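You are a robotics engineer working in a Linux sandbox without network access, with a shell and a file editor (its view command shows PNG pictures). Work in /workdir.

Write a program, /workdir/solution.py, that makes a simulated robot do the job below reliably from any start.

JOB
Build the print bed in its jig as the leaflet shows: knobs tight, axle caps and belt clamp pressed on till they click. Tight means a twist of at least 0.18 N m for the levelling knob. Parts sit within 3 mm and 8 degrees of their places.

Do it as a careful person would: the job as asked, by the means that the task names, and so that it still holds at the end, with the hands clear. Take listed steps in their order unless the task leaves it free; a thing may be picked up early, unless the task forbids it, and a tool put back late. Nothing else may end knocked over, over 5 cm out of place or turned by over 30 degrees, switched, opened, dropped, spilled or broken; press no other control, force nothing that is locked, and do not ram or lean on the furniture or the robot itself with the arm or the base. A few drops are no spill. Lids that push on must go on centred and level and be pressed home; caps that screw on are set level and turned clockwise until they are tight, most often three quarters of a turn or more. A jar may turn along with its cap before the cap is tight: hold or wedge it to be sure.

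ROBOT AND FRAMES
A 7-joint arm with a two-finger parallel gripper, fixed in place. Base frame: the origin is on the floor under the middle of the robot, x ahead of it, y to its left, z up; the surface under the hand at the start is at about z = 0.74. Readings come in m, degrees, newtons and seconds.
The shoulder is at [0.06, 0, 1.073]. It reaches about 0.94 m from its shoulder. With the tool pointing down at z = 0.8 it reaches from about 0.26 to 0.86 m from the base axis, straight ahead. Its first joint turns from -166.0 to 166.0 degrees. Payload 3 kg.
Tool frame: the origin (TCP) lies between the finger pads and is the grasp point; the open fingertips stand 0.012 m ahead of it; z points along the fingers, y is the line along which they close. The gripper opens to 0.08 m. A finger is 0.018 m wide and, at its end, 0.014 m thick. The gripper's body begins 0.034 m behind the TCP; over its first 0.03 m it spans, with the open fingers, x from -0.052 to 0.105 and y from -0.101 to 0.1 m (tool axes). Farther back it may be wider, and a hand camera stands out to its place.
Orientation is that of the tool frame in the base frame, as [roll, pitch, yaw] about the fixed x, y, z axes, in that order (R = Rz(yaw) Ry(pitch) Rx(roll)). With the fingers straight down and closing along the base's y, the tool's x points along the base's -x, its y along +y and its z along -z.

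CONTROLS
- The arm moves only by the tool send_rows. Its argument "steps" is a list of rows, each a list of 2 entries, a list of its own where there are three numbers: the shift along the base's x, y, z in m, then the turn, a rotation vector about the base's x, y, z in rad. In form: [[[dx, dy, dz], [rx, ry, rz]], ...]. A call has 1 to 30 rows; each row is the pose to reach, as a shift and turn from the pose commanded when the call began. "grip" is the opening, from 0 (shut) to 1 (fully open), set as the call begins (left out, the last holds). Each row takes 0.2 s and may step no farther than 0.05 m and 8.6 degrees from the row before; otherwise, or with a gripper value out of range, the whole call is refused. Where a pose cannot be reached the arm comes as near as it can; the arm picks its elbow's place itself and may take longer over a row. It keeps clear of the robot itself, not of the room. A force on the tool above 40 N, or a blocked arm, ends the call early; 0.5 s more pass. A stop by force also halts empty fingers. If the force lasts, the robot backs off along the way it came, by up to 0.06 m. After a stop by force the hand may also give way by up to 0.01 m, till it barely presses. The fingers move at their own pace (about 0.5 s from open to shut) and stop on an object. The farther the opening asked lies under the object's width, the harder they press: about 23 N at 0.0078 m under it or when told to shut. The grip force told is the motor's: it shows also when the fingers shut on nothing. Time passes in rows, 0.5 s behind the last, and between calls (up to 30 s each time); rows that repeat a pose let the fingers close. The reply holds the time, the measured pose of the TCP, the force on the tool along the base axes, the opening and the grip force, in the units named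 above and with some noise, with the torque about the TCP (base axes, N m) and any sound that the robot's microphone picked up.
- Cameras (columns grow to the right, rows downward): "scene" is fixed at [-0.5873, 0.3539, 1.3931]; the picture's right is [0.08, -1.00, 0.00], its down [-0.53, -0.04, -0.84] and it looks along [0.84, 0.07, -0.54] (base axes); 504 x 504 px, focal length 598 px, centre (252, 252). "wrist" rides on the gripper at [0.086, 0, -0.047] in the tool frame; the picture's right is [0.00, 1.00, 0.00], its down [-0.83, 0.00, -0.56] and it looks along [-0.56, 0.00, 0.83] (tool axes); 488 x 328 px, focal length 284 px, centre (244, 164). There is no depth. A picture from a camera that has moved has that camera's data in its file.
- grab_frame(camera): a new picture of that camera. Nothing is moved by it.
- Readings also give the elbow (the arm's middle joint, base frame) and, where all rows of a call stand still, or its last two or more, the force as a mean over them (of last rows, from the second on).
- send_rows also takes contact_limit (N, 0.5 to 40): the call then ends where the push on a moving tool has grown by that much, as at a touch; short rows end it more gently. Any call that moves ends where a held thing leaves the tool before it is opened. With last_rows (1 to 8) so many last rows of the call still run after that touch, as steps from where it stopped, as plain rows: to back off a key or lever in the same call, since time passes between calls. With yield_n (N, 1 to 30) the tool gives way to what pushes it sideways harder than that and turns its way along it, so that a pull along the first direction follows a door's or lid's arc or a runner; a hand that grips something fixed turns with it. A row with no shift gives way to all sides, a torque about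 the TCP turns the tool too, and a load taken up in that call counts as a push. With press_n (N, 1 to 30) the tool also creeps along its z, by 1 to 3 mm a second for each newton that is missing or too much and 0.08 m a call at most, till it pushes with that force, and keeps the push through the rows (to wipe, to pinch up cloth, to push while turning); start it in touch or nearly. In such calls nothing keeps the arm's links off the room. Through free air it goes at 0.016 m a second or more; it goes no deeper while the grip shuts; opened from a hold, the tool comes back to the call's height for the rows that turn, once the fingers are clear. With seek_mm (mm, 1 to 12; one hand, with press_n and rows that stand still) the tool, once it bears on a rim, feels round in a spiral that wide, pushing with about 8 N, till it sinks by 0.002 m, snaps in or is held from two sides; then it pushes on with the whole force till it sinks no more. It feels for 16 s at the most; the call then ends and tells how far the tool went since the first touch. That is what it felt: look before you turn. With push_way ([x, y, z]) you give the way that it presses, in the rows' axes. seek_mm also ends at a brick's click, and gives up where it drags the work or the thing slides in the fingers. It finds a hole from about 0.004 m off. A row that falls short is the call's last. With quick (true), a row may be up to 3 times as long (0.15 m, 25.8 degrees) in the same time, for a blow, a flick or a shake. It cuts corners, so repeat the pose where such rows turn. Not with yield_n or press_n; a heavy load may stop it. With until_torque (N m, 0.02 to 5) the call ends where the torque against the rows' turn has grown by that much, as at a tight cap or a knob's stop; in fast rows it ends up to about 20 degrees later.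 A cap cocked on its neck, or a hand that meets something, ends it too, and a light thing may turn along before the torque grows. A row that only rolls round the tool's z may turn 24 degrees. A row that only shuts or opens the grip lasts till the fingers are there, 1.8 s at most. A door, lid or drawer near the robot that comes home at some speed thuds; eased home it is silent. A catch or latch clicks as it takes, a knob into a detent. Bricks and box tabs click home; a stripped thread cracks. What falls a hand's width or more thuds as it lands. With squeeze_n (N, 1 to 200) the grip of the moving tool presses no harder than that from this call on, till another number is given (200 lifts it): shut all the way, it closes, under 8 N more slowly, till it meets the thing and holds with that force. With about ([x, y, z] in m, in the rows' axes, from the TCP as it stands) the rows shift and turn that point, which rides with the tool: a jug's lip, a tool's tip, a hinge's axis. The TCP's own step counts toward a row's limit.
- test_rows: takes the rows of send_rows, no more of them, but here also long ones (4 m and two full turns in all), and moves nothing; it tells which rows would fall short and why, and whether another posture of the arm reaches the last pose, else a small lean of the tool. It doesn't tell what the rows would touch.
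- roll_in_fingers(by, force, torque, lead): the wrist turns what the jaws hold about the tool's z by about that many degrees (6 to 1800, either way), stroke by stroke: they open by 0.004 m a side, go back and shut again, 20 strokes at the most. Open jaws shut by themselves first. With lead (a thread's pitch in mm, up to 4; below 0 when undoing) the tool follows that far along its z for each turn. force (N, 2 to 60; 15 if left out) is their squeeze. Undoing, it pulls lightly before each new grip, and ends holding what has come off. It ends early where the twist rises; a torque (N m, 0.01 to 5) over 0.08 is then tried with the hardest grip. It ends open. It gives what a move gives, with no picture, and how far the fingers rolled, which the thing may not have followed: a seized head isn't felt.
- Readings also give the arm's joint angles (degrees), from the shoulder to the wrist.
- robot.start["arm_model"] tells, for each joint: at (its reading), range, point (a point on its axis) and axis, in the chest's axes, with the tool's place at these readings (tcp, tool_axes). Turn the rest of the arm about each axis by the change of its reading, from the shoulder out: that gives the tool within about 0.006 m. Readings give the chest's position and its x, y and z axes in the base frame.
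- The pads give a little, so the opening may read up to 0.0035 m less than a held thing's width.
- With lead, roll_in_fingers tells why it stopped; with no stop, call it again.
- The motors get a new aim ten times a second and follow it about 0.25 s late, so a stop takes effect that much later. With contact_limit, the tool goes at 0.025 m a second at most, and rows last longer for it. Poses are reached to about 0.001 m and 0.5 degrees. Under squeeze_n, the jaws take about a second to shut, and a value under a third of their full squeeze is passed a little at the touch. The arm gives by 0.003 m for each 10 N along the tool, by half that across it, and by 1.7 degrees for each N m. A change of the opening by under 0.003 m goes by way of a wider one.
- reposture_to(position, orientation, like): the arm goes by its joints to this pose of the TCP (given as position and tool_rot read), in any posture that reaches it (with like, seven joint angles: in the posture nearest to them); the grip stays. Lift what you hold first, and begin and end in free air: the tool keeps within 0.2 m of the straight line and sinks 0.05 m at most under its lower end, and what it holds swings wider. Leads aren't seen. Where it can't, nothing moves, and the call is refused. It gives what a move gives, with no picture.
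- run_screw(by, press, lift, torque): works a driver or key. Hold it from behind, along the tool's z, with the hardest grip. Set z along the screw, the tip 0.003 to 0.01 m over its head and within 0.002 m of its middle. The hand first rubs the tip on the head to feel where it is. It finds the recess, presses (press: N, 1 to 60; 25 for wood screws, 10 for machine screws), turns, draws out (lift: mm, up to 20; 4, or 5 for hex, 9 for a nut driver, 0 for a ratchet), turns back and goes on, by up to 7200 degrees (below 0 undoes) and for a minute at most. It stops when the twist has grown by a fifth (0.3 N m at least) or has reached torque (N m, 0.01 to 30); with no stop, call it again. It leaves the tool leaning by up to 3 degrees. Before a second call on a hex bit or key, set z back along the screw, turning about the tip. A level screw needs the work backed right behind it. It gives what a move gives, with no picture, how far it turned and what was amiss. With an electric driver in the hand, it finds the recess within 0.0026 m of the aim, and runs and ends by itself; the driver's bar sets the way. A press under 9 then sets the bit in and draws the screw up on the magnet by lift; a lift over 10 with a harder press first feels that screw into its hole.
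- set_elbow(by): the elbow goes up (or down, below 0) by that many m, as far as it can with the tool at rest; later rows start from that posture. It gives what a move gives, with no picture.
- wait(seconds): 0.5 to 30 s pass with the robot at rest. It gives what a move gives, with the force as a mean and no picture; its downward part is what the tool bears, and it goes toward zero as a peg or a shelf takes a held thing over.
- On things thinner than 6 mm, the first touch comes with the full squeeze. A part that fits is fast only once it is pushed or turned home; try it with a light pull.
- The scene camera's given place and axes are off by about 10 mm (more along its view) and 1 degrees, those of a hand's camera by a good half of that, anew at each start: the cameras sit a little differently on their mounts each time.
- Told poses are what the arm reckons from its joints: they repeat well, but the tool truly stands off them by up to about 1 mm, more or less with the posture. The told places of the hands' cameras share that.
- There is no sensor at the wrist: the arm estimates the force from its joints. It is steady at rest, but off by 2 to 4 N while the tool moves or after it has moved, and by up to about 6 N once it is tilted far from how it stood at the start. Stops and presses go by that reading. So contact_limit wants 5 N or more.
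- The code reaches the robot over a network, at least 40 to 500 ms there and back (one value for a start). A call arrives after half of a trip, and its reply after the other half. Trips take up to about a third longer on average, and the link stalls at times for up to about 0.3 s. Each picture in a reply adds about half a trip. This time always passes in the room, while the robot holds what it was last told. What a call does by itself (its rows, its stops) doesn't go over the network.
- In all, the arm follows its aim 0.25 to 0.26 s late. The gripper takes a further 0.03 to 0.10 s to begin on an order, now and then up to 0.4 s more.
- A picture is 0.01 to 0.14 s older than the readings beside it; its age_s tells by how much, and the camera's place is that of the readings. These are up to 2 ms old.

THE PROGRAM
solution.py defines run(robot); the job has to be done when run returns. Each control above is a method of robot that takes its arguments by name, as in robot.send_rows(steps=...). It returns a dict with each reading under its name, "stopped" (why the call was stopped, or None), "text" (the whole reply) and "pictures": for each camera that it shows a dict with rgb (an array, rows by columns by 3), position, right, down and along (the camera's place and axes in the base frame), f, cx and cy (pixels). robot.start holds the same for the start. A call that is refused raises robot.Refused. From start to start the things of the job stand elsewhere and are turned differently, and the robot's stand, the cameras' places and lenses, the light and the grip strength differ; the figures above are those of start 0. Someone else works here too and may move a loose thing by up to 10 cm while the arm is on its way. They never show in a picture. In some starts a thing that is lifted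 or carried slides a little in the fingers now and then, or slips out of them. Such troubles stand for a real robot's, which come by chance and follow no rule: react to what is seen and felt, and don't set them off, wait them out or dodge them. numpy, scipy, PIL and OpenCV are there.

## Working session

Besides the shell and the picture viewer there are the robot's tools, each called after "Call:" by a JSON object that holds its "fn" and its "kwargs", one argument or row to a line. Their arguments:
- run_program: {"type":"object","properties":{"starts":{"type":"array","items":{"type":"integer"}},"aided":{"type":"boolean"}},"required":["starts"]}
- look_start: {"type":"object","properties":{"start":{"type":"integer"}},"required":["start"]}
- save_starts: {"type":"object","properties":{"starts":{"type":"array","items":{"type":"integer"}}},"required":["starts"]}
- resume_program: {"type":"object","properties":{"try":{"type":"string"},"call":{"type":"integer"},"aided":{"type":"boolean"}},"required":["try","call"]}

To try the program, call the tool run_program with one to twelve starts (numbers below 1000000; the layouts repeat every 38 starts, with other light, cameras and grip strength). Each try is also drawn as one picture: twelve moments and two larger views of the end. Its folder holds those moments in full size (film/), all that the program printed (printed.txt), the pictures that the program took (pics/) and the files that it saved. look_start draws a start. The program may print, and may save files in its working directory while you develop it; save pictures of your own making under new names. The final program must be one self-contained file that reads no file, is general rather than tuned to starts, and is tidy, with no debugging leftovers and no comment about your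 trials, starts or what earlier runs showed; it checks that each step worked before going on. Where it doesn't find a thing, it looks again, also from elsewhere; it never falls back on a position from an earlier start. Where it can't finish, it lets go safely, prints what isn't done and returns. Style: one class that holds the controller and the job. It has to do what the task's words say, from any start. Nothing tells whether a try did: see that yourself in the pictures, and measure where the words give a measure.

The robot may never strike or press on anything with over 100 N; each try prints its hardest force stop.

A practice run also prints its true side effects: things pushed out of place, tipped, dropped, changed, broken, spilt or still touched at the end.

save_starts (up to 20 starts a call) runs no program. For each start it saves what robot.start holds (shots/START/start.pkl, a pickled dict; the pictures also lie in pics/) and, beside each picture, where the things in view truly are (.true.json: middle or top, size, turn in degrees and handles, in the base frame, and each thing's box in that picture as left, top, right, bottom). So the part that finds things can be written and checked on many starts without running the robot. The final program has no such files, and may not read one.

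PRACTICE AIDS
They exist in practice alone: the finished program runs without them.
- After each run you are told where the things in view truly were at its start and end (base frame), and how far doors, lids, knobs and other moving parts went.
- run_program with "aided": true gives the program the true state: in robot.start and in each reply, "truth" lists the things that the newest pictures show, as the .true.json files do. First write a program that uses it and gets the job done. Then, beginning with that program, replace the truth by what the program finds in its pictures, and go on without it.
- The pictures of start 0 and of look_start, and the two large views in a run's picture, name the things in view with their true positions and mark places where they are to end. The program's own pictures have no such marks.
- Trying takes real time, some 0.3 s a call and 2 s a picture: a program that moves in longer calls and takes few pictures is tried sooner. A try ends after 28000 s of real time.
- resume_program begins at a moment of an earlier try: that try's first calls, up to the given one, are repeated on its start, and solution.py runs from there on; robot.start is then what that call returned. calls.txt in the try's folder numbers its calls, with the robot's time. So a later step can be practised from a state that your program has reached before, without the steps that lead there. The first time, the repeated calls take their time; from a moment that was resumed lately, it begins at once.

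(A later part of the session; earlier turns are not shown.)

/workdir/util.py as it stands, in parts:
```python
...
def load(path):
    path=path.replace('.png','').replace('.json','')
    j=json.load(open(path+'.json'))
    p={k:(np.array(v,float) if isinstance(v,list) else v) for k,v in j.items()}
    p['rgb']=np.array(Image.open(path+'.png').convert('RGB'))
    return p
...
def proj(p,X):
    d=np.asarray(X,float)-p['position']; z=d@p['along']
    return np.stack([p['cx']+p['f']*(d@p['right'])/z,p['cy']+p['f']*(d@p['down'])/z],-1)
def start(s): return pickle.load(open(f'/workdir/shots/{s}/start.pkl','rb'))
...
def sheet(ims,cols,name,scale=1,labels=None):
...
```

```bash
cd /workdir; head -36 runs/005_start0/printed.txt; python3 -c "
from util import *
L=pickle.load(open('runs/005_start0/log.pkl','rb'))
for i,l in enumerate(L): print(i,l['tag'],l['q'],l['pic']['position'],l['pic']['along'])
sheet([l['pic']['rgb'] for l in L[:20]],4,'a',1,range(20))
sheet([l['pic']['rgb'] for l in L[20:]],4,'b',1,range(20,40))
" | tail -8
```

```text
 [0.35 0.42 0.9 ] err [-0.7  0.5 -0.4] [-0.28 -0.    0.1 ] None [-0.9, -0.9, 0.6] 12.3 2.0
wait [0.35 0.42 0.9 ] err [-0.4  0.2 -0.3] [-0.14 -0.    0.  ] None [-0.7, 0.5, 0.0] 12.3 3.2
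wait [0.35 0.42 0.9 ] err [-0.4  0.2 -0.3] [-0.14 -0.    0.  ] None [-0.8, 0.7, 0.1] 12.3 4.4
wait [0.35 0.42 0.9 ] err [-0.4  0.2 -0.3] [-0.14 -0.    0.  ] None [-0.6, 1.1, 0.1] 12.3 5.6
 [0.3502 0.42   0.9   ] err [-0.6  0.2 -0.3] [-0.14 -0.    0.  ] None [-0.2, 0.9, 0.2] 12.3 6.5
 [0.3504 0.42   0.9   ] err [0.4 0.3 0.1] [-0.14 -0.    0.  ] None [-0.6, 0.1, -1.0] 12.3 7.4
 [0.3506 0.42   0.9   ] err [0.1 0.3 0.1] [-0.14 -0.    0.  ] None [-0.2, 0.2, -0.9] 12.3 8.3
 [0.3511 0.42   0.9   ] err [-0.4  0.3  0.1] [-0.14 -0.    0.  ] None [0.0, 0.6, -1.0] 12.3 9.2
 [0.3521 0.42   0.9   ] err [-0.3  0.2 -0.2] [-0.14 -0.    0.  ] None [-1.1, 1.1, -0.8] 12.2 10.1
 [0.3519 0.42   0.9   ] err [-0.2  0.3 -0.2] [-0.14 -0.    0.  ] None [-0.9, 0.6, -1.1] 12.2 11.0
 [0.3514 0.42   0.9   ] err [ 0.3  0.3 -0.2] [-0.14 -0.    0.  ] None [-1.0, 1.0, -1.0] 12.2 11.9
 [0.3504 0.42   0.9   ] err [0.4 0.3 0. ] [-0.14 -0.    0.  ] None [-0.6, 0.4, -1.2] 12.3 12.8
 [0.3504 0.42   0.9   ] err [ 0.4  0.2 -0.1] [-0.14 -0.   -0.2 ] None [-0.1, 0.6, -1.1] 12.3 13.7
 [0.3504 0.42   0.9   ] err [0.5 0.2 0. ] [-0.14 -0.    0.1 ] None [0.7, 1.2, -1.2] 11.8 14.6
 [0.3504 0.42   0.9   ] err [0.4 0.2 0. ] [-0.14 -0.   -0.1 ] None [1.0, 0.9, -1.4] 11.8 15.5
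 [0.3504 0.42   0.9   ] err [0.4 0.2 0. ] [-0.14 -0.    0.1 ] None [1.0, 0.8, -1.2] 11.8 16.4
 [0.3504 0.42   0.9   ] err [0.4 0.2 0. ] [-0.14 -0.    0.3 ] None [0.8, 0.8, -1.2] 11.8 17.3
 [0.3504 0.42   0.9   ] err [0.4 0.3 0. ] [-0.14 -0.    0.  ] None [0.4, 1.3, -1.8] 12.3 18.2
 [0.3868 0.4568 0.9283] err [0.5 0.3 0.4] [ 0.07 -0.07  0.2 ] None [0.3, 0.8, -3.1] 9.1 20.3
 [0.3168 0.3868 0.9055] err [ 0.2 -0.   0.2] [-0.    0.28  0.1 ] None [0.5, 0.0, -0.8] 11.5 22.7
 [0.301  0.425  0.9055] err [0.2 0.  0.2] [-0.1  0.  -0. ] None [2.2, 0.5, -0.3] 61.9 25.3
 [0.3168 0.4632 0.9055] err [ 0.3 -0.4  0.1] [-0.14  0.14 -0.  ] None [-1.0, 0.3, 0.0] 107.6 27.9
 [0.3661 0.4139 0.9331] err [-0.1  0.  -0.3] [-0.06  0.06  0.04] None [-0.2, 1.8, -0.9] 66.4 30.1
 [0.355  0.479  0.9055] err [0.2 0.  0.4] [0.1 0.2 0.2] None [0.3, 1.8, -0.5] 118.4 33.5
 [0.3739 0.425  0.9133] err [-0.1 -0.3 -0.1] [ 0.   0.  -0.1] None [1.4, 0.4, -0.7] 23.3 37.3
 [0.355  0.4292 0.9143] err [-0.2 -0.3  0. ] [-0.2  -0.19  0.07] None [-2.1, 0.9, -0.4] -35.4 41.1
 [0.3932 0.3868 0.9055] err [0.4 0.4 0.6] [-0.28 -0.14  0.1 ] None [-0.3, 0.2, -0.9] -92.3 43.9
 [0.3439 0.4361 0.9331] err [0.5 0.8 0.8] [-0.01 -0.13 -0.06] None [-1.4, 1.1, -1.1] -58.9 46.1
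 [0.409  0.425  0.9055] err [-0.   0.7  0.2] [-0.  -0.   0.1] None [0.2, 0.5, -1.7] -136.5 48.9
 [0.355  0.3878 0.8806] err [-0.2  0.1 -0.3] [ 0.2 -0.1  0.3] None [1.5, 0.8, 0.9] -47.2 52.7
 [0.3544 0.4244 0.8856] err [-0.1 -0.   0.5] [ 0.   -0.14  0.03] None [0.1, 0.5, 0.1] -5.3 55.3
 [0.1556 0.5396 0.864 ] err [1.4 0.3 0.3] [ 0.14 -0.    0.  ] None [0.7, -0.3, -0.1] 18.6 58.7
 [0.174 0.532 0.864] err [-0.6  0.7  0.7] [ 0.1 -0.   0. ] None [-0.1, -0.1, 0.5] -24.3 62.0
 [0.1924 0.5396 0.864 ] err [-0.3  0.4 -0.1] [-0.14 -0.14 -0.2 ] None [-0.1, 0.0, -0.3] -67.6 64.6
 [0.1551 0.5769 0.8638] err [-0.3 -0.3  0.6] [ 0.21  0.21 -0.1 ] None [-2.1, 0.9, -1.6] -46.8 66.8
 [0.1856 0.6015 0.8582] err [-0.3 -0.1 -0.1] [0.21 0.03 0.24] None [-2.9, 1.2, -1.6] -8.9 69.8
28 knob [85.1, 20.0, -44.3, 149.4, 41.1, 21.2, -26.5] [0.3363 0.1843 0.8537] [ 0.4849  0.277  -0.8296]
29 knob [76.9, 27.5, -48.9, 139.5, 54.3, 48.4, 13.1] [0.3722 0.2362 0.8717] [ 0.2141 -0.1251 -0.9688]
30 knob [74.9, 15.9, -34.1, 151.6, 30.7, 17.5, -77.8] [0.3997 0.148  0.8533] [-0.0028  0.5619 -0.8272]
31 clamp [51.0, 51.0, -28.7, 90.3, 30.8, 46.9, -80.2] [0.6764 0.2285 0.8452] [-0.0028  0.5618 -0.8273]
32 clamp [57.9, 49.2, -33.7, 101.3, 53.4, 29.3, -38.8] [0.5981 0.2498 0.8246] [ 0.6511  0.3826 -0.6555]
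33 clamp [36.9, 80.6, -34.3, 31.8, 31.1, 94.6, -10.5] [0.6538 0.2826 0.8615] [ 0.185   0.1039 -0.9772]
34 clamp [62.8, 59.6, -47.2, 90.0, 50.2, 51.3, 18.7] [0.6089 0.3173 0.8417] [ 0.5678 -0.2054 -0.7971]
35 clamp [76.1, 68.7, -59.2, 92.4, 47.8, 51.7, 66.5] [0.6283 0.3735 0.8206] [ 0.3969 -0.6834 -0.6127]
```

View /workdir/v/a.png

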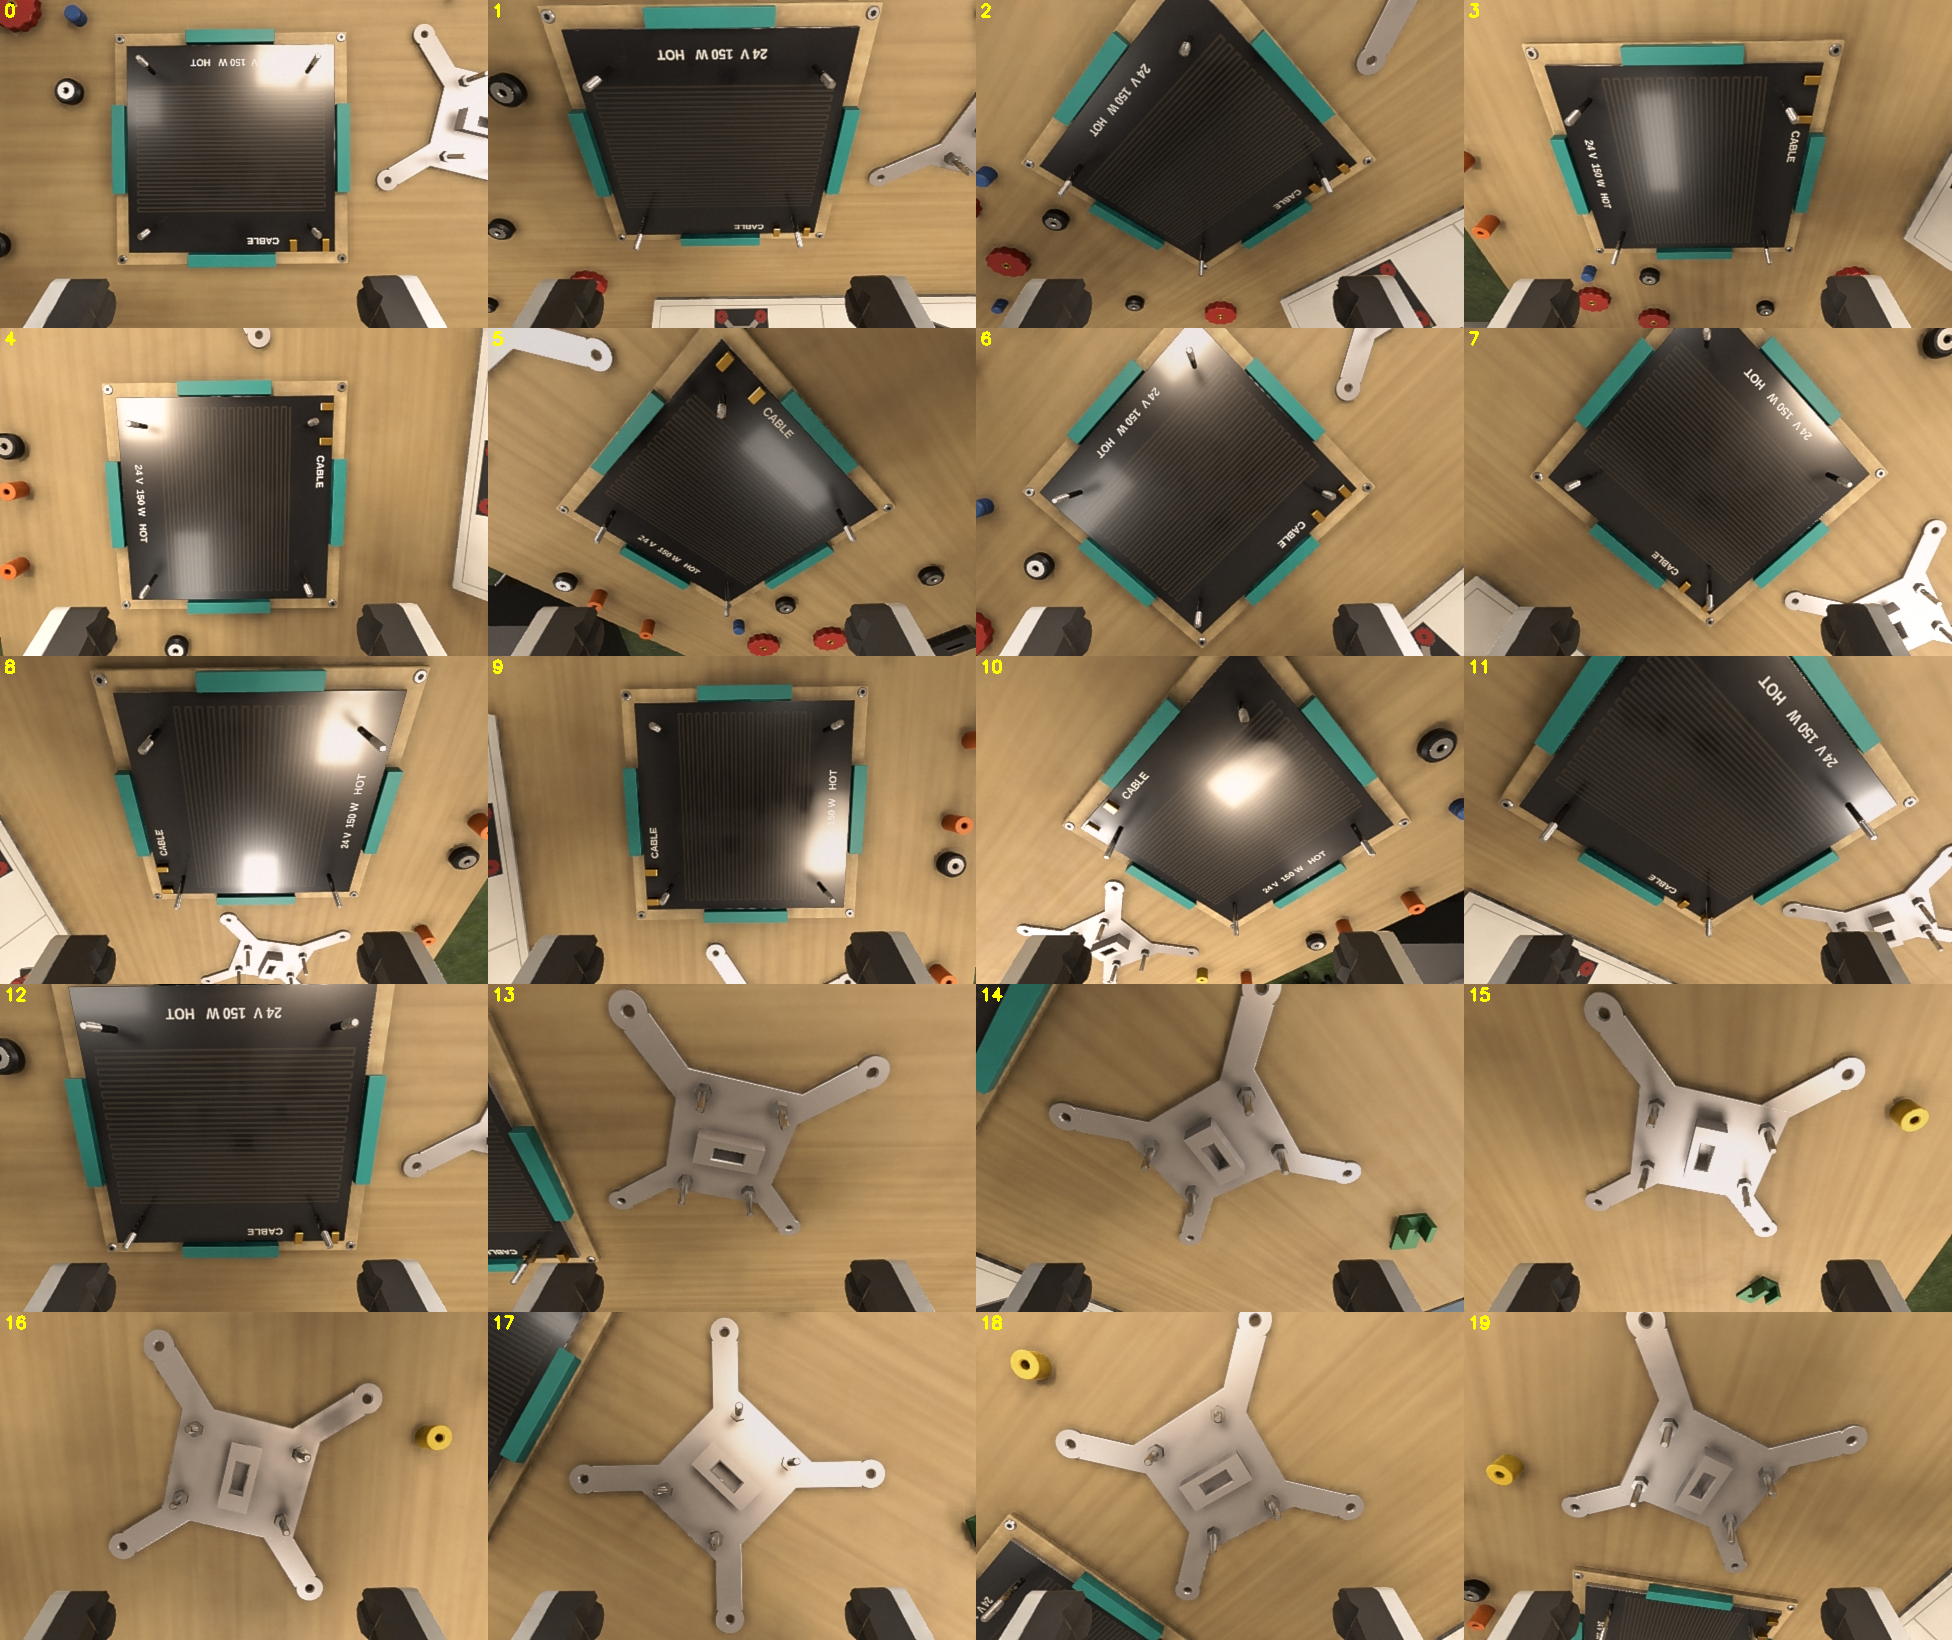

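View /workdir/v/b.png

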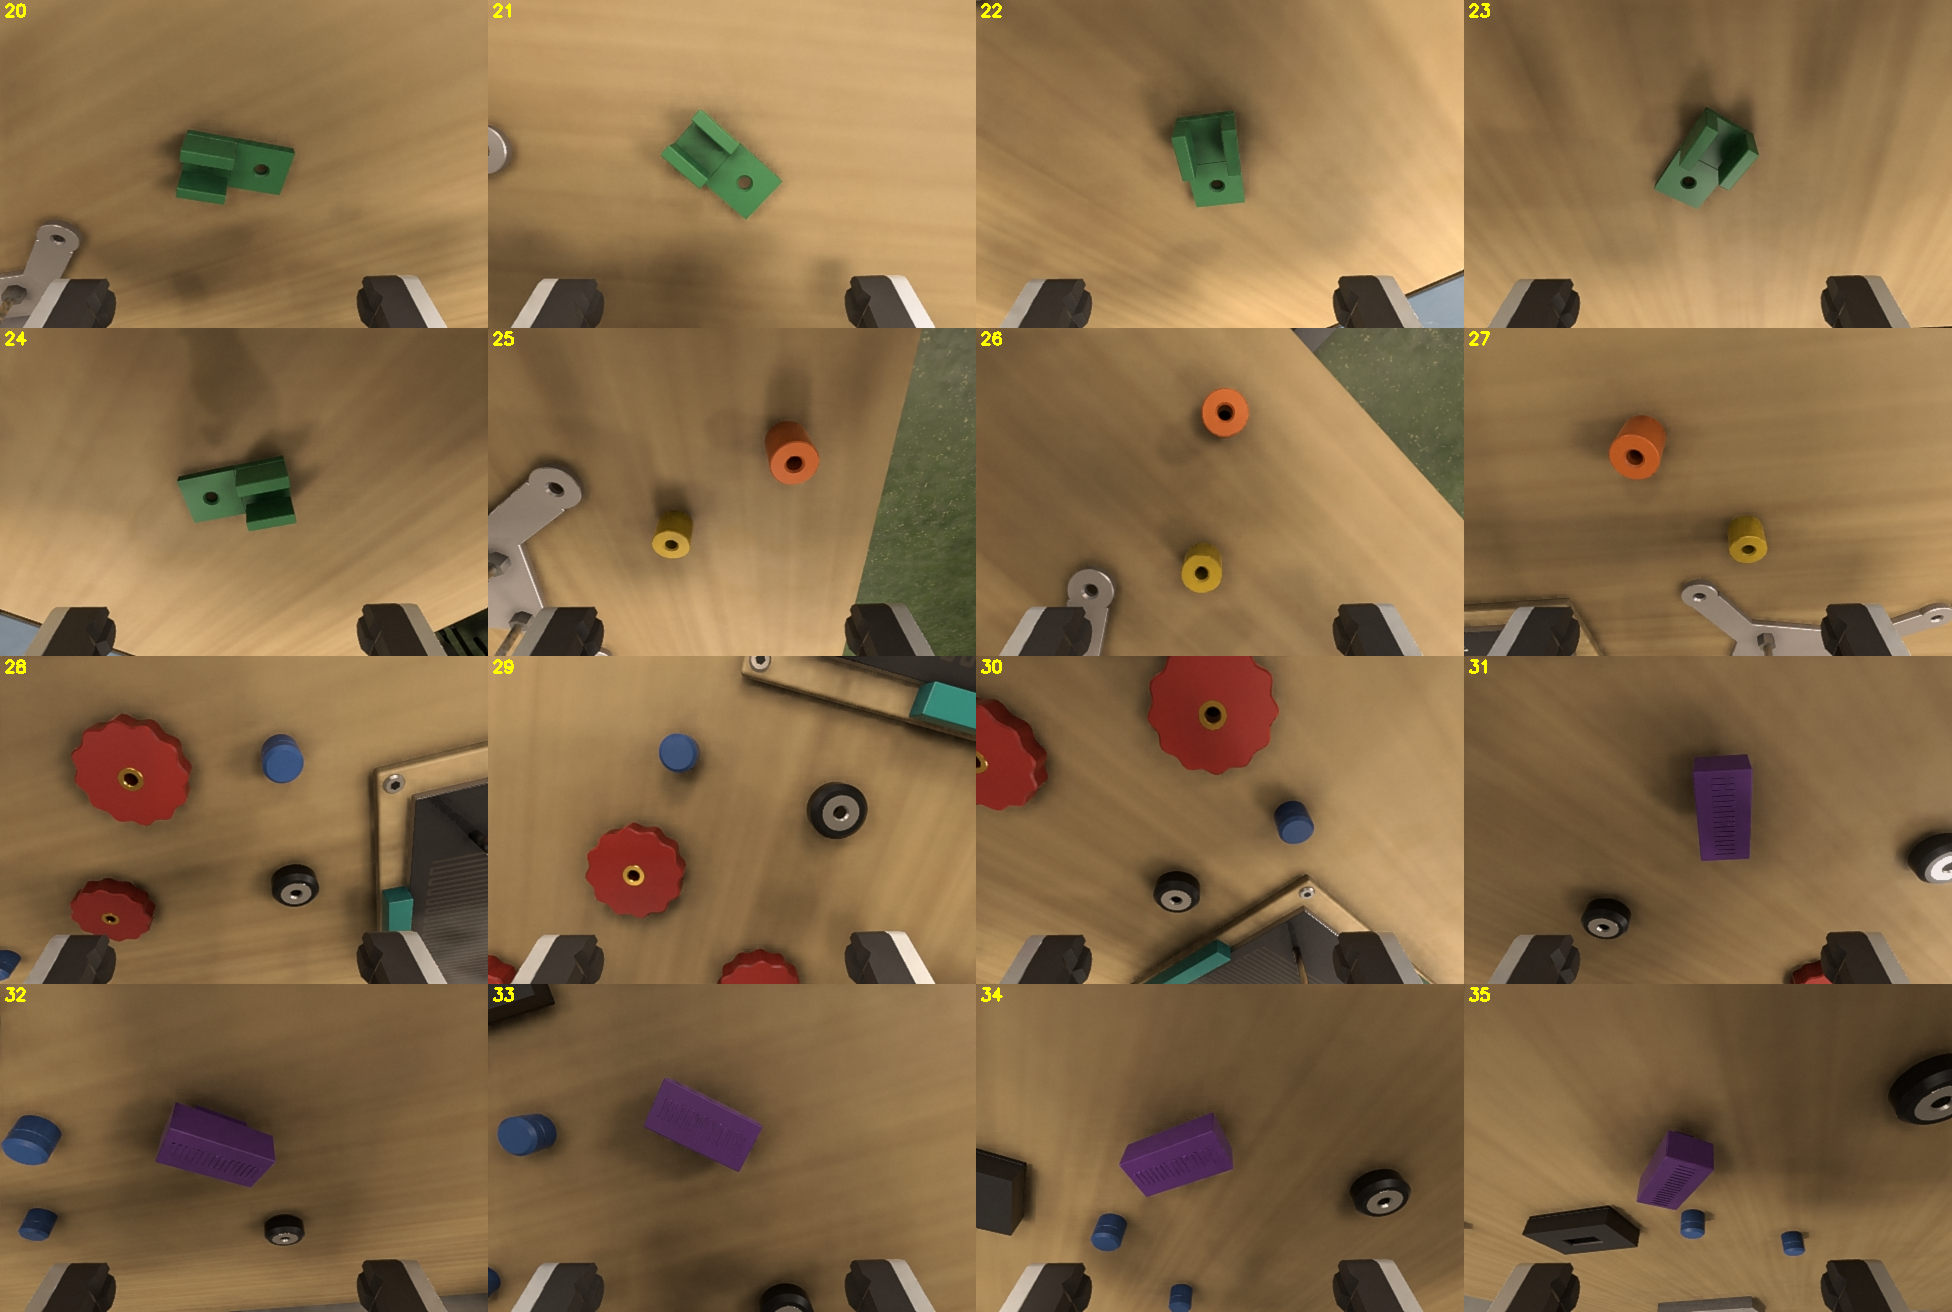

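```bash
cd /workdir; cat > t1.py <<'EOF'
from util import *
from scipy.spatial.transform import Rotation as Rot
for s in range(0,38,4):
    d=start(s); p=d['pictures']['wrist']
    R=Rot.from_euler('xyz',d['tool_rot'],degrees=True).as_matrix()
    print(s,(R.T@(p['position']-d['position'])).round(4),(R.T@p['along']).round(4),(R.T@p['right']).round(4),p['f'])
L=pickle.load(open('runs/005_start0/log.pkl','rb'))
A=[];P=[]
for l in L:
    p=l['pic'];R=Rot.from_euler('xyz',l['rot'],degrees=True).as_matrix()
    A.append(R.T@np.c_[p['right'],p['down'],p['along']]);P.append(R.T@(p['position']-l['pos']))
print(np.mean(A,0),np.std(A,0),np.mean(P,0),np.std(P,0))
def ortho(p,c,yaw,z,half,res=0.0004):
    n=int(2*half/res); g=(np.arange(n)-n/2+.5)*res
    X,Y=np.meshgrid(g,-g); ca,sa=np.cos(np.radians(yaw)),np.sin(np.radians(yaw))
    W=np.stack([c[0]+ca*X-sa*Y,c[1]+sa*X+ca*Y,z+0*X],-1)
    uv=proj(p,W).astype(np.float32)-.5
    return cv2.remap(p['rgb'],uv[...,0],uv[...,1],cv2.INTER_CUBIC)
sheet([ortho(L[0]['pic'],(.355,.425),-45,.75,.13),ortho(L[17]['pic'],(.174,.558),-149,.744,.13)],2,'a')
sheet([start(s)['pictures']['wrist']['rgb'] for s in range(1,13)],4,'b',0.8)
EOF
python3 t1.py
```

```text
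0 [ 0.0865  0.0002 -0.0475] [-5.617e-01  7.000e-04  8.274e-01] [1.7e-03 1.0e+00 3.0e-04] 283.8
4 [ 0.0855  0.0001 -0.0475] [-0.5621  0.0011  0.8271] [ 1.e-03  1.e+00 -8.e-04] 283.8
8 [ 0.0856 -0.0007 -0.0473] [-5.621e-01  4.000e-04  8.271e-01] [1.1e-03 1.0e+00 4.0e-04] 283.8
12 [ 0.0818 -0.0003 -0.0424] [-5.632e-01  2.000e-04  8.263e-01] [-1.e-04  1.e+00 -4.e-04] 283.8
16 [ 0.0867 -0.0005 -0.0468] [-0.5619  0.0016  0.8273] [ 5.0e-04  1.0e+00 -1.6e-03] 283.8
20 [ 0.0854  0.0003 -0.0471] [-0.5625  0.0015  0.8268] [-1.0e-04  1.0e+00 -1.8e-03] 283.8
24 [ 0.0864  0.0001 -0.0475] [-5.611e-01  8.000e-04  8.279e-01] [-1.0e-04  1.0e+00 -1.1e-03] 283.8
28 [ 0.0857  0.0004 -0.0473] [-0.5619  0.0023  0.8272] [ 0.0014  1.     -0.0018] 283.8
32 [ 0.0846 -0.0004 -0.0456] [-5.621e-01  1.000e-04  8.271e-01] [-1.3e-03  1.0e+00 -9.0e-04] 283.8
36 [ 0.0855 -0.0005 -0.047 ] [-0.5626 -0.0013  0.8267] [-0.001  1.     0.001] 283.8
[[ 1.14687668e-03 -8.27144163e-01 -5.61989793e-01]
 [ 1.00000216e+00  8.63989878e-04  7.69889384e-04]
 [-1.56822367e-04 -5.61987129e-01  8.27148599e-01]] [[6.24444514e-04 4.47705306e-04 6.44748516e-04]
 [2.14320265e-05 6.77679010e-04 8.41819832e-04]
 [8.84089275e-04 6.49738645e-04 4.45204184e-04]] [ 0.08588963  0.00024971 -0.04722504] [0.00045615 0.00036204 0.00021677]
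```

View /workdir/v/a.png

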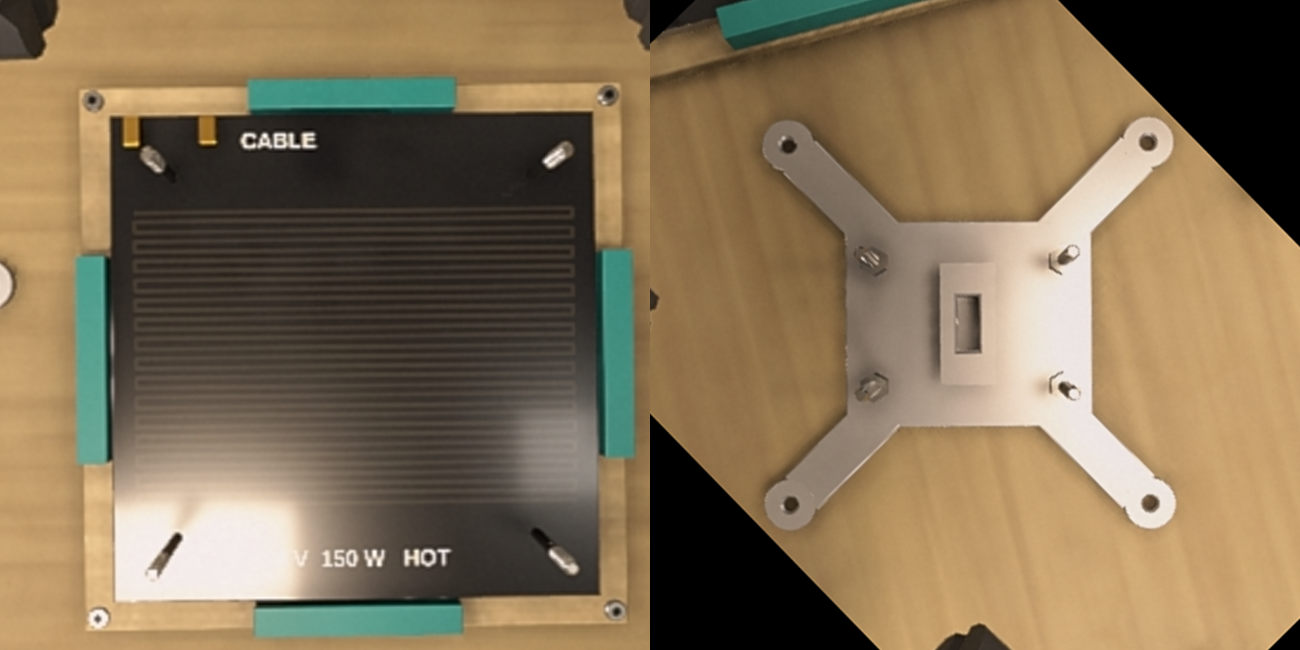

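View /workdir/v/b.png

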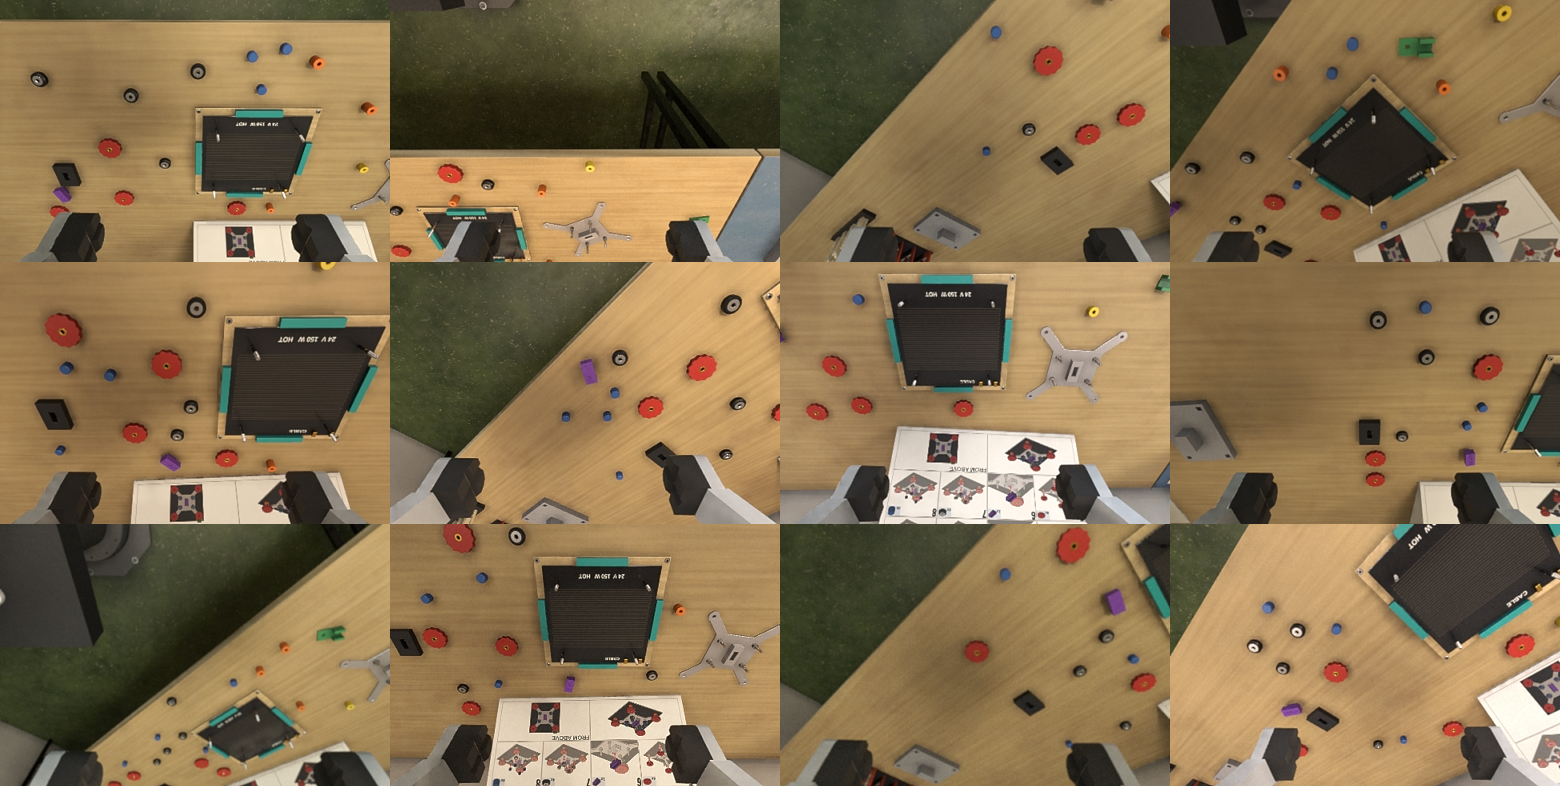

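```bash
cd /workdir; cat > fit0.py <<'EOF'
from util import *
from scipy.spatial.transform import Rotation as Rot
from scipy.optimize import least_squares
from scipy.ndimage import map_coordinates, gaussian_filter1d
class View:
    def __init__(s,p,cal=np.zeros(8)):
        s.p=p; s.img=p['rgb'].astype(np.float32)
        R=np.c_[p['right'],p['down'],p['along']]; U,_,V=np.linalg.svd(R); s.R0=U@V; s.set(cal)
    def set(s,cal,extra=None):
        s.pos=s.p['position']+s.R0@cal[:3]; s.R=s.R0@Rot.from_rotvec(cal[3:6]).as_matrix()
        if extra is not None:
            s.pos=s.pos+extra[:3]; s.R=Rot.from_rotvec(extra[3:6]).as_matrix()@s.R
        s.f=s.p['f']*(1+cal[6]); s.k=cal[7]; s.c=np.array([s.p['cx'],s.p['cy']])-.5
    def project(s,P):
        q=(P-s.pos)@s.R; x=q[...,:2]/q[...,2:]
        return s.c+s.f*x*(1+s.k*(x*x).sum(-1,keepdims=True))
    def hit(s,uv,z):
        x=(np.array(uv,float)-s.c)/s.f; x0=x.copy()
        for _ in range(5): x=x0/(1+s.k*(x*x).sum())
        d=s.R@np.r_[x,1]; return s.pos+d*(z-s.pos[2])/d[2]
def box(x0,x1,y0,y1,z0,z1): return np.array([[x,y,z] for z in (z0,z1) for x in (x0,x1) for y in (y0,y1)])
def cyl(r,z0,z1,x=0,y=0,n=48,r1=None):
    a=np.arange(n)*2*np.pi/n; r1=r if r1 is None else r1
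    return np.vstack([np.c_[x+rr*np.cos(a),y+rr*np.sin(a),z+0*a] for rr,z in ((r,z0),(r1,z1))])
def place(P,x,y,z,yaw):
    c,s=np.cos(yaw),np.sin(yaw); return P@np.array([[c,s,0],[-s,c,0],[0,0,1]])+[x,y,z]
def outline(v,solids,step=2.):
    """samples: (index a, index b, t) into stacked vertices and outward normals"""
    off=np.cumsum([0]+[len(x) for x in solids]); hulls=[];out=[]
    for k,S in enumerate(solids):
        uv=v.project(S); idx=cv2.convexHull(uv.astype(np.float32),returnPoints=False,clockwise=False)[:,0]
        hulls.append((idx,uv[idx]))
    for k,(idx,h) in enumerate(hulls):
        e=np.roll(h,-1,0)-h; ln=np.linalg.norm(e,axis=1); cum=np.r_[0,np.cumsum(ln)]
        s=np.arange(step/2,cum[-1],step); j=np.searchsorted(cum,s,side='right')-1; t=(s-cum[j])/ln[j]
        n=np.c_[e[j,1],-e[j,0]]/ln[j,None]; q=h[j]+e[j]*t[:,None]
        ok=np.ones(len(s),bool)
        if len(idx)<12: ok&=(t*ln[j]>1.5)&((1-t)*ln[j]>1.5)
        for m,(_,g) in enumerate(hulls):
            if m!=k:
                eg=np.roll(g,-1,0)-g; ng=np.c_[eg[:,1],-eg[:,0]]; ng/=np.linalg.norm(ng,axis=1)[:,None]+1e-9
                ok&=(((q+n*1.5)[:,None]-g[None])*ng[None]).sum(-1).max(1)>0.5
        out.append(np.c_[idx[j]+off[k],np.roll(idx,-1)[j]+off[k],t,n][ok])
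    o=np.vstack(out); return o[:,0].astype(int),o[:,1].astype(int),o[:,2],o[:,3:]
def edges(L,q,n,reach,minstep):
    s=np.arange(-reach-2,reach+2.01,.25); pts=q[:,None]+n[:,None]*s[None,:,None]
    prof=map_coordinates(L,[pts[...,1],pts[...,0]],order=1,mode='nearest')
    g=-gaussian_filter1d(prof,3,axis=1,order=1)[:,8:-8]*4; s=s[8:-8]
    j=g.argmax(1); r=np.arange(len(j)); ok=(j>0)&(j<len(s)-1)&(g[r,j]>minstep); j=np.clip(j,1,len(s)-2)
    a,b,c=g[r,j-1],g[r,j],g[r,j+1]; d=s[j]+.25*.5*(a-c)/np.minimum(a-2*b+c,-1e-6)
    h,w=L.shape; ok&=(q[:,0]>3)&(q[:,0]<w-4)&(q[:,1]>3)&(q[:,1]<h-4)
    return d,ok,b
def adjust(views,maps,model,x0,setcam,reaches,minstep,prior=None,mask=None,step=2.,verbose=True):
    x=np.array(x0,float)
    for reach in reaches:
        obs=[]
        for i,v in enumerate(views):
            setcam(v,i,x); S=model(x); a,b,t,n=outline(v,S,step); uv=v.project(np.vstack(S)); q=uv[a]*(1-t[:,None])+uv[b]*t[:,None]
            d,ok,_=edges(maps[i],q,n,reach,minstep)
            if mask: ok&=mask(q)
            obs.append((a[ok],b[ok],t[ok,None],n[ok],(q+n*d[:,None])[ok]))
        def res(x):
            V=np.vstack(model(x)); r=[]
            for i,(v,(a,b,t,n,q)) in enumerate(zip(views,obs)):
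                setcam(v,i,x); uv=v.project(V); r.append(((uv[a]*(1-t)+uv[b]*t-q)*n).sum(1))
            if prior: r.append(prior(x))
            return np.concatenate(r)
        sol=least_squares(res,x,loss='cauchy',f_scale=max(.4,reach/6),x_scale='jac',max_nfev=15); x=sol.x
    r=res(x)
    if verbose: print('n',len(r),'mad',np.median(abs(r)).round(3),'rms',np.sqrt(np.mean(np.minimum(r*r,1))).round(3))
    return x,obs
def overlay(v,solids,sc=3,crop=None,wire=False):
    im=cv2.resize(v.p['rgb'],None,fx=sc,fy=sc,interpolation=cv2.INTER_CUBIC)
    for S in solids:
        uv=((v.project(S)+.5)*sc-.5)
        h=cv2.convexHull(uv.astype(np.float32))[:,0]
        cv2.polylines(im,[np.round(h*16).astype(np.int32)],True,(255,0,255),1,cv2.LINE_AA,4)
    if crop is not None:
        c=(v.project(np.array(crop[0],float))*sc).astype(int); h=crop[1]*sc
        im=cv2.getRectSubPix(im,(2*h,2*h),(float(c[0]),float(c[1])))
    return im
EOF
cat > t2.py <<'EOF'
from fit0 import *
np.set_printoptions(suppress=True,precision=3,linewidth=200)
L=pickle.load(open('runs/005_start0/log.pkl','rb'))
for l in L[:20]:
    p=l['pic'];R=Rot.from_euler('xyz',l['rot'],degrees=True).as_matrix()
    print((R.T@(p['position']-l['pos'])-[.086,0,-.047])*1000, (p['position']-l['pos']-R@[.086,0,-.047])*1000,l['q'])
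views=[View(l['pic']) for l in L[:13]]
maps=[v.img@np.array([-.62,1,-.38],np.float32) for v in views]
def model(x):
    a,b,l,h,z0=x[3:8]
    B=[box(a,b,-l,l,z0,h),box(-b,-a,-l,l,z0,h),box(-l,l,a,b,z0,h),box(-l,l,-b,-a,z0,h)]
    return [place(S,x[0],x[1],.74,x[2]) for S in B]
x0=[.365,.410,np.radians(-44),.095,.107,.04,.012,.004]+[0]*8
def setcam(v,i,x): v.set(x[8:16])
pr=lambda x: np.r_[x[14:16]*1e4,(x[7]-.004)*1000]
x,obs=adjust(views,maps,model,x0,setcam,[12,8,5,3,2],4,pr)
print(x*1000)
pr=lambda x: np.r_[(x[7]-.004)*1000]
x,obs=adjust(views,maps,model,x,setcam,[3,2],4,pr)
print(x*1000)
def setcam(v,i,x): v.set(x[8:16],x[16+6*i:22+6*i])
pr=lambda x: np.r_[(x[7]-.004)*1000,(x[16:].reshape(-1,6)*[1000,1000,1000,1000,1000,1000]).ravel()*.7]
x,obs=adjust(views,maps,model,np.r_[x,np.zeros(6*13)],setcam,[2,2],4,pr,step=4)
print(x[:16]*1000);print(x[16:].reshape(-1,6)*1000)
np.save('cal0.npy',x)
sheet([overlay(views[i],model(x),2) for i in (1,8)],2,'a')
EOF
time python3 t2.py
```

```text
[ 0.255  0.37  -0.098] [-0.374  0.149  0.223] [45.5, 32.6, 8.9, 91.8, 0.4, 89.5, 9.1]
[ 0.078  0.668 -0.198] [-0.527  0.416  0.2  ] [45.7, 2.2, 10.6, 144.0, -0.4, 34.0, 11.5]
[ 0.5    0.018 -0.1  ] [-0.5    0.018  0.1  ] [49.3, 5.6, 11.0, 139.4, -2.0, 35.2, 61.9]
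[ 0.408 -0.306 -0.099] [-0.505  0.073  0.1  ] [53.2, 11.4, 7.7, 131.1, -2.4, 37.9, 107.6]
[ 0.214 -0.012 -0.185] [-0.09   0.074  0.258] [38.2, 6.9, 9.8, 133.2, 35.2, 44.5, 66.4]
[-0.215 -0.666 -0.348] [-0.664 -0.218  0.35 ] [121.6, 36.8, -66.4, 121.5, 44.8, 51.5, 118.4]
[0.316 0.398 0.083] [-0.321  0.399  0.058] [92.7, 26.2, -48.3, 116.1, 38.8, 71.3, 23.3]
[-0.409  0.734 -0.574] [-0.736  0.581  0.395] [98.4, 21.6, -41.5, 119.1, 3.5, 61.5, -35.4]
[-1.041  0.23  -0.055] [-0.9    0.572  0.05 ] [83.7, 10.5, -33.9, 134.8, 9.2, 37.0, -92.3]
[-0.642  0.454 -0.365] [-0.841  0.2    0.057] [101.6, 13.8, -39.1, 126.6, -19.4, 52.2, -58.9]
[-0.7   -0.151 -0.6  ] [-0.7   0.15  0.6 ] [75.2, 15.5, -24.6, 126.8, 10.1, 39.4, -136.5]
[-0.266  0.568 -0.101] [-0.569  0.263  0.101] [92.9, 11.3, -38.8, 139.9, 13.5, 31.7, -47.2]
[ 0.219  0.696 -0.116] [-0.621  0.363  0.167] [95.7, 23.5, -42.4, 121.8, 21.1, 57.6, -5.3]
[ 0.326  0.507 -0.35 ] [-0.589  0.127  0.35 ] [116.8, 23.4, -36.2, 127.0, 23.5, 36.0, 18.6]
[-0.381  0.     0.55 ] [-0.     0.382 -0.55 ] [107.6, 20.9, -28.9, 128.1, 17.6, 34.7, -24.3]
[-0.696  0.41  -0.403] [-0.783  0.206  0.4  ] [98.2, 21.3, -21.5, 125.8, 13.1, 35.1, -67.6]
[-0.715  0.112 -0.509] [-0.688  0.532  0.164] [109.9, 33.7, -26.8, 106.2, -4.9, 59.5, -46.8]
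[-0.157  0.702 -0.468] [-0.579  0.556  0.302] [97.6, 52.3, -28.8, 74.6, 20.6, 93.0, -8.9]
[ 0.574  0.069 -0.462] [-0.432  0.071  0.596] [114.0, 30.4, -41.3, 117.0, 44.7, 53.1, 44.4]
[ 0.567 -0.197 -0.098] [-0.59   0.112  0.1  ] [130.6, 35.3, -50.9, 118.9, 40.1, 44.5, 84.4]
n 5039 mad 0.162 rms 0.291
[ 351.209  408.938 -785.035   94.858  106.647   39.845   14.532   13.96     3.543   -2.239    7.017   -1.719   -4.014   11.483    0.002   -0.001]
n 5037 mad 0.161 rms 0.29
[ 351.212  408.964 -785.146   94.508  106.29    39.71    14.408   13.816    3.55    -2.405    7.887   -2.31    -4.061   11.564    1.599   -5.25 ]
n 2611 mad 0.117 rms 0.246
[ 351.214  408.944 -785.289   95.045  106.812   39.88    14.565   14.069    3.478   -2.175    7.124   -1.524   -3.774   11.964   -2.683    0.758]
[[-0.09   0.239 -0.197  0.201 -0.065 -0.008]
 [ 0.062  0.06   0.04   0.042 -0.059 -0.106]
 [-0.048 -0.072  0.365 -0.005  0.236 -0.06 ]
 [ 0.08  -0.172  0.136  0.659  0.216  0.046]
 [-0.085  0.035  0.055  0.115  0.167 -0.149]
 [-0.111  0.141 -0.132  0.071  0.147  0.048]
 [ 0.041  0.094  0.264  0.221 -0.071  0.024]
 [ 0.096 -0.036 -0.095  0.161  0.017 -0.029]
 [ 0.109 -0.085 -0.065  0.044 -0.087 -0.219]
 [ 0.027 -0.032  0.024  0.202 -0.004 -0.042]
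 [-0.123 -0.057 -0.255 -0.028 -0.058  0.185]
 [-0.013 -0.163  0.122  0.237  0.217  0.059]
 [ 0.052  0.065 -0.239 -0.071 -0.226  0.233]]
real	0m4.060s
user	0m6.022s
sys	0m0.312s
```

```bash
cd /workdir; cat > t3.py <<'EOF'
from fit0 import *
np.set_printoptions(suppress=True,precision=3,linewidth=200)
L=pickle.load(open('runs/005_start0/log.pkl','rb'))
x=np.load('cal0.npy'); cal=x[8:16]
views=[View(l['pic'],cal) for l in L]
for i in range(13): views[i].set(cal,x[16+6*i:22+6*i])
def plane(v,o,ex,ey,w,h,res):
    gx=(np.arange(int(w/res))+.5)*res-w/2; gy=h/2-(np.arange(int(h/res))+.5)*res
    X,Y=np.meshgrid(gx,gy); W=np.array(o)+X[...,None]*ex+Y[...,None]*ey
    uv=v.project(W).astype(np.float32)
    return cv2.remap(v.p['rgb'],uv[...,0],uv[...,1],cv2.INTER_CUBIC)
def elev(v,p,zc,w,h,res=0.0001):
    d=np.array([p[0],p[1],0])-v.pos; d[2]=0; d/=np.linalg.norm(d); ex=np.array([d[1],-d[0],0])
    im=plane(v,[p[0],p[1],zc],ex,np.array([0,0,1.]),w,h,res)
    H,W=im.shape[:2]
    im[::4,W//2]=(255,0,255)
    for z in np.arange(0,.08,.005):
        r=int(H/2-(z+.74-zc)/res)
        if 0<=r<H: im[r,:12]=(0,255,0); cv2.putText(im,str(round(z*1000)),(12,r+4),0,.35,(0,255,0),1)
    return im
if __name__=='__main__':
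    ims=[]
    for sx,sy in((-1,1),(1,1),(1,-1),(-1,-1)):
        p=place(np.array([sx*.07,sy*.07,0]),x[0],x[1],.74,x[2])
        o=sorted(range(13),key=lambda i:-np.hypot(*(views[i].pos-p)[:2])/np.linalg.norm(views[i].pos-p)**2)
        for i in o[:5]: ims.append(elev(views[i],p,.77,.018,.06,.00012))
    sheet(ims,10,'a')
EOF
python3 t3.py
```

```text
(no output)
```

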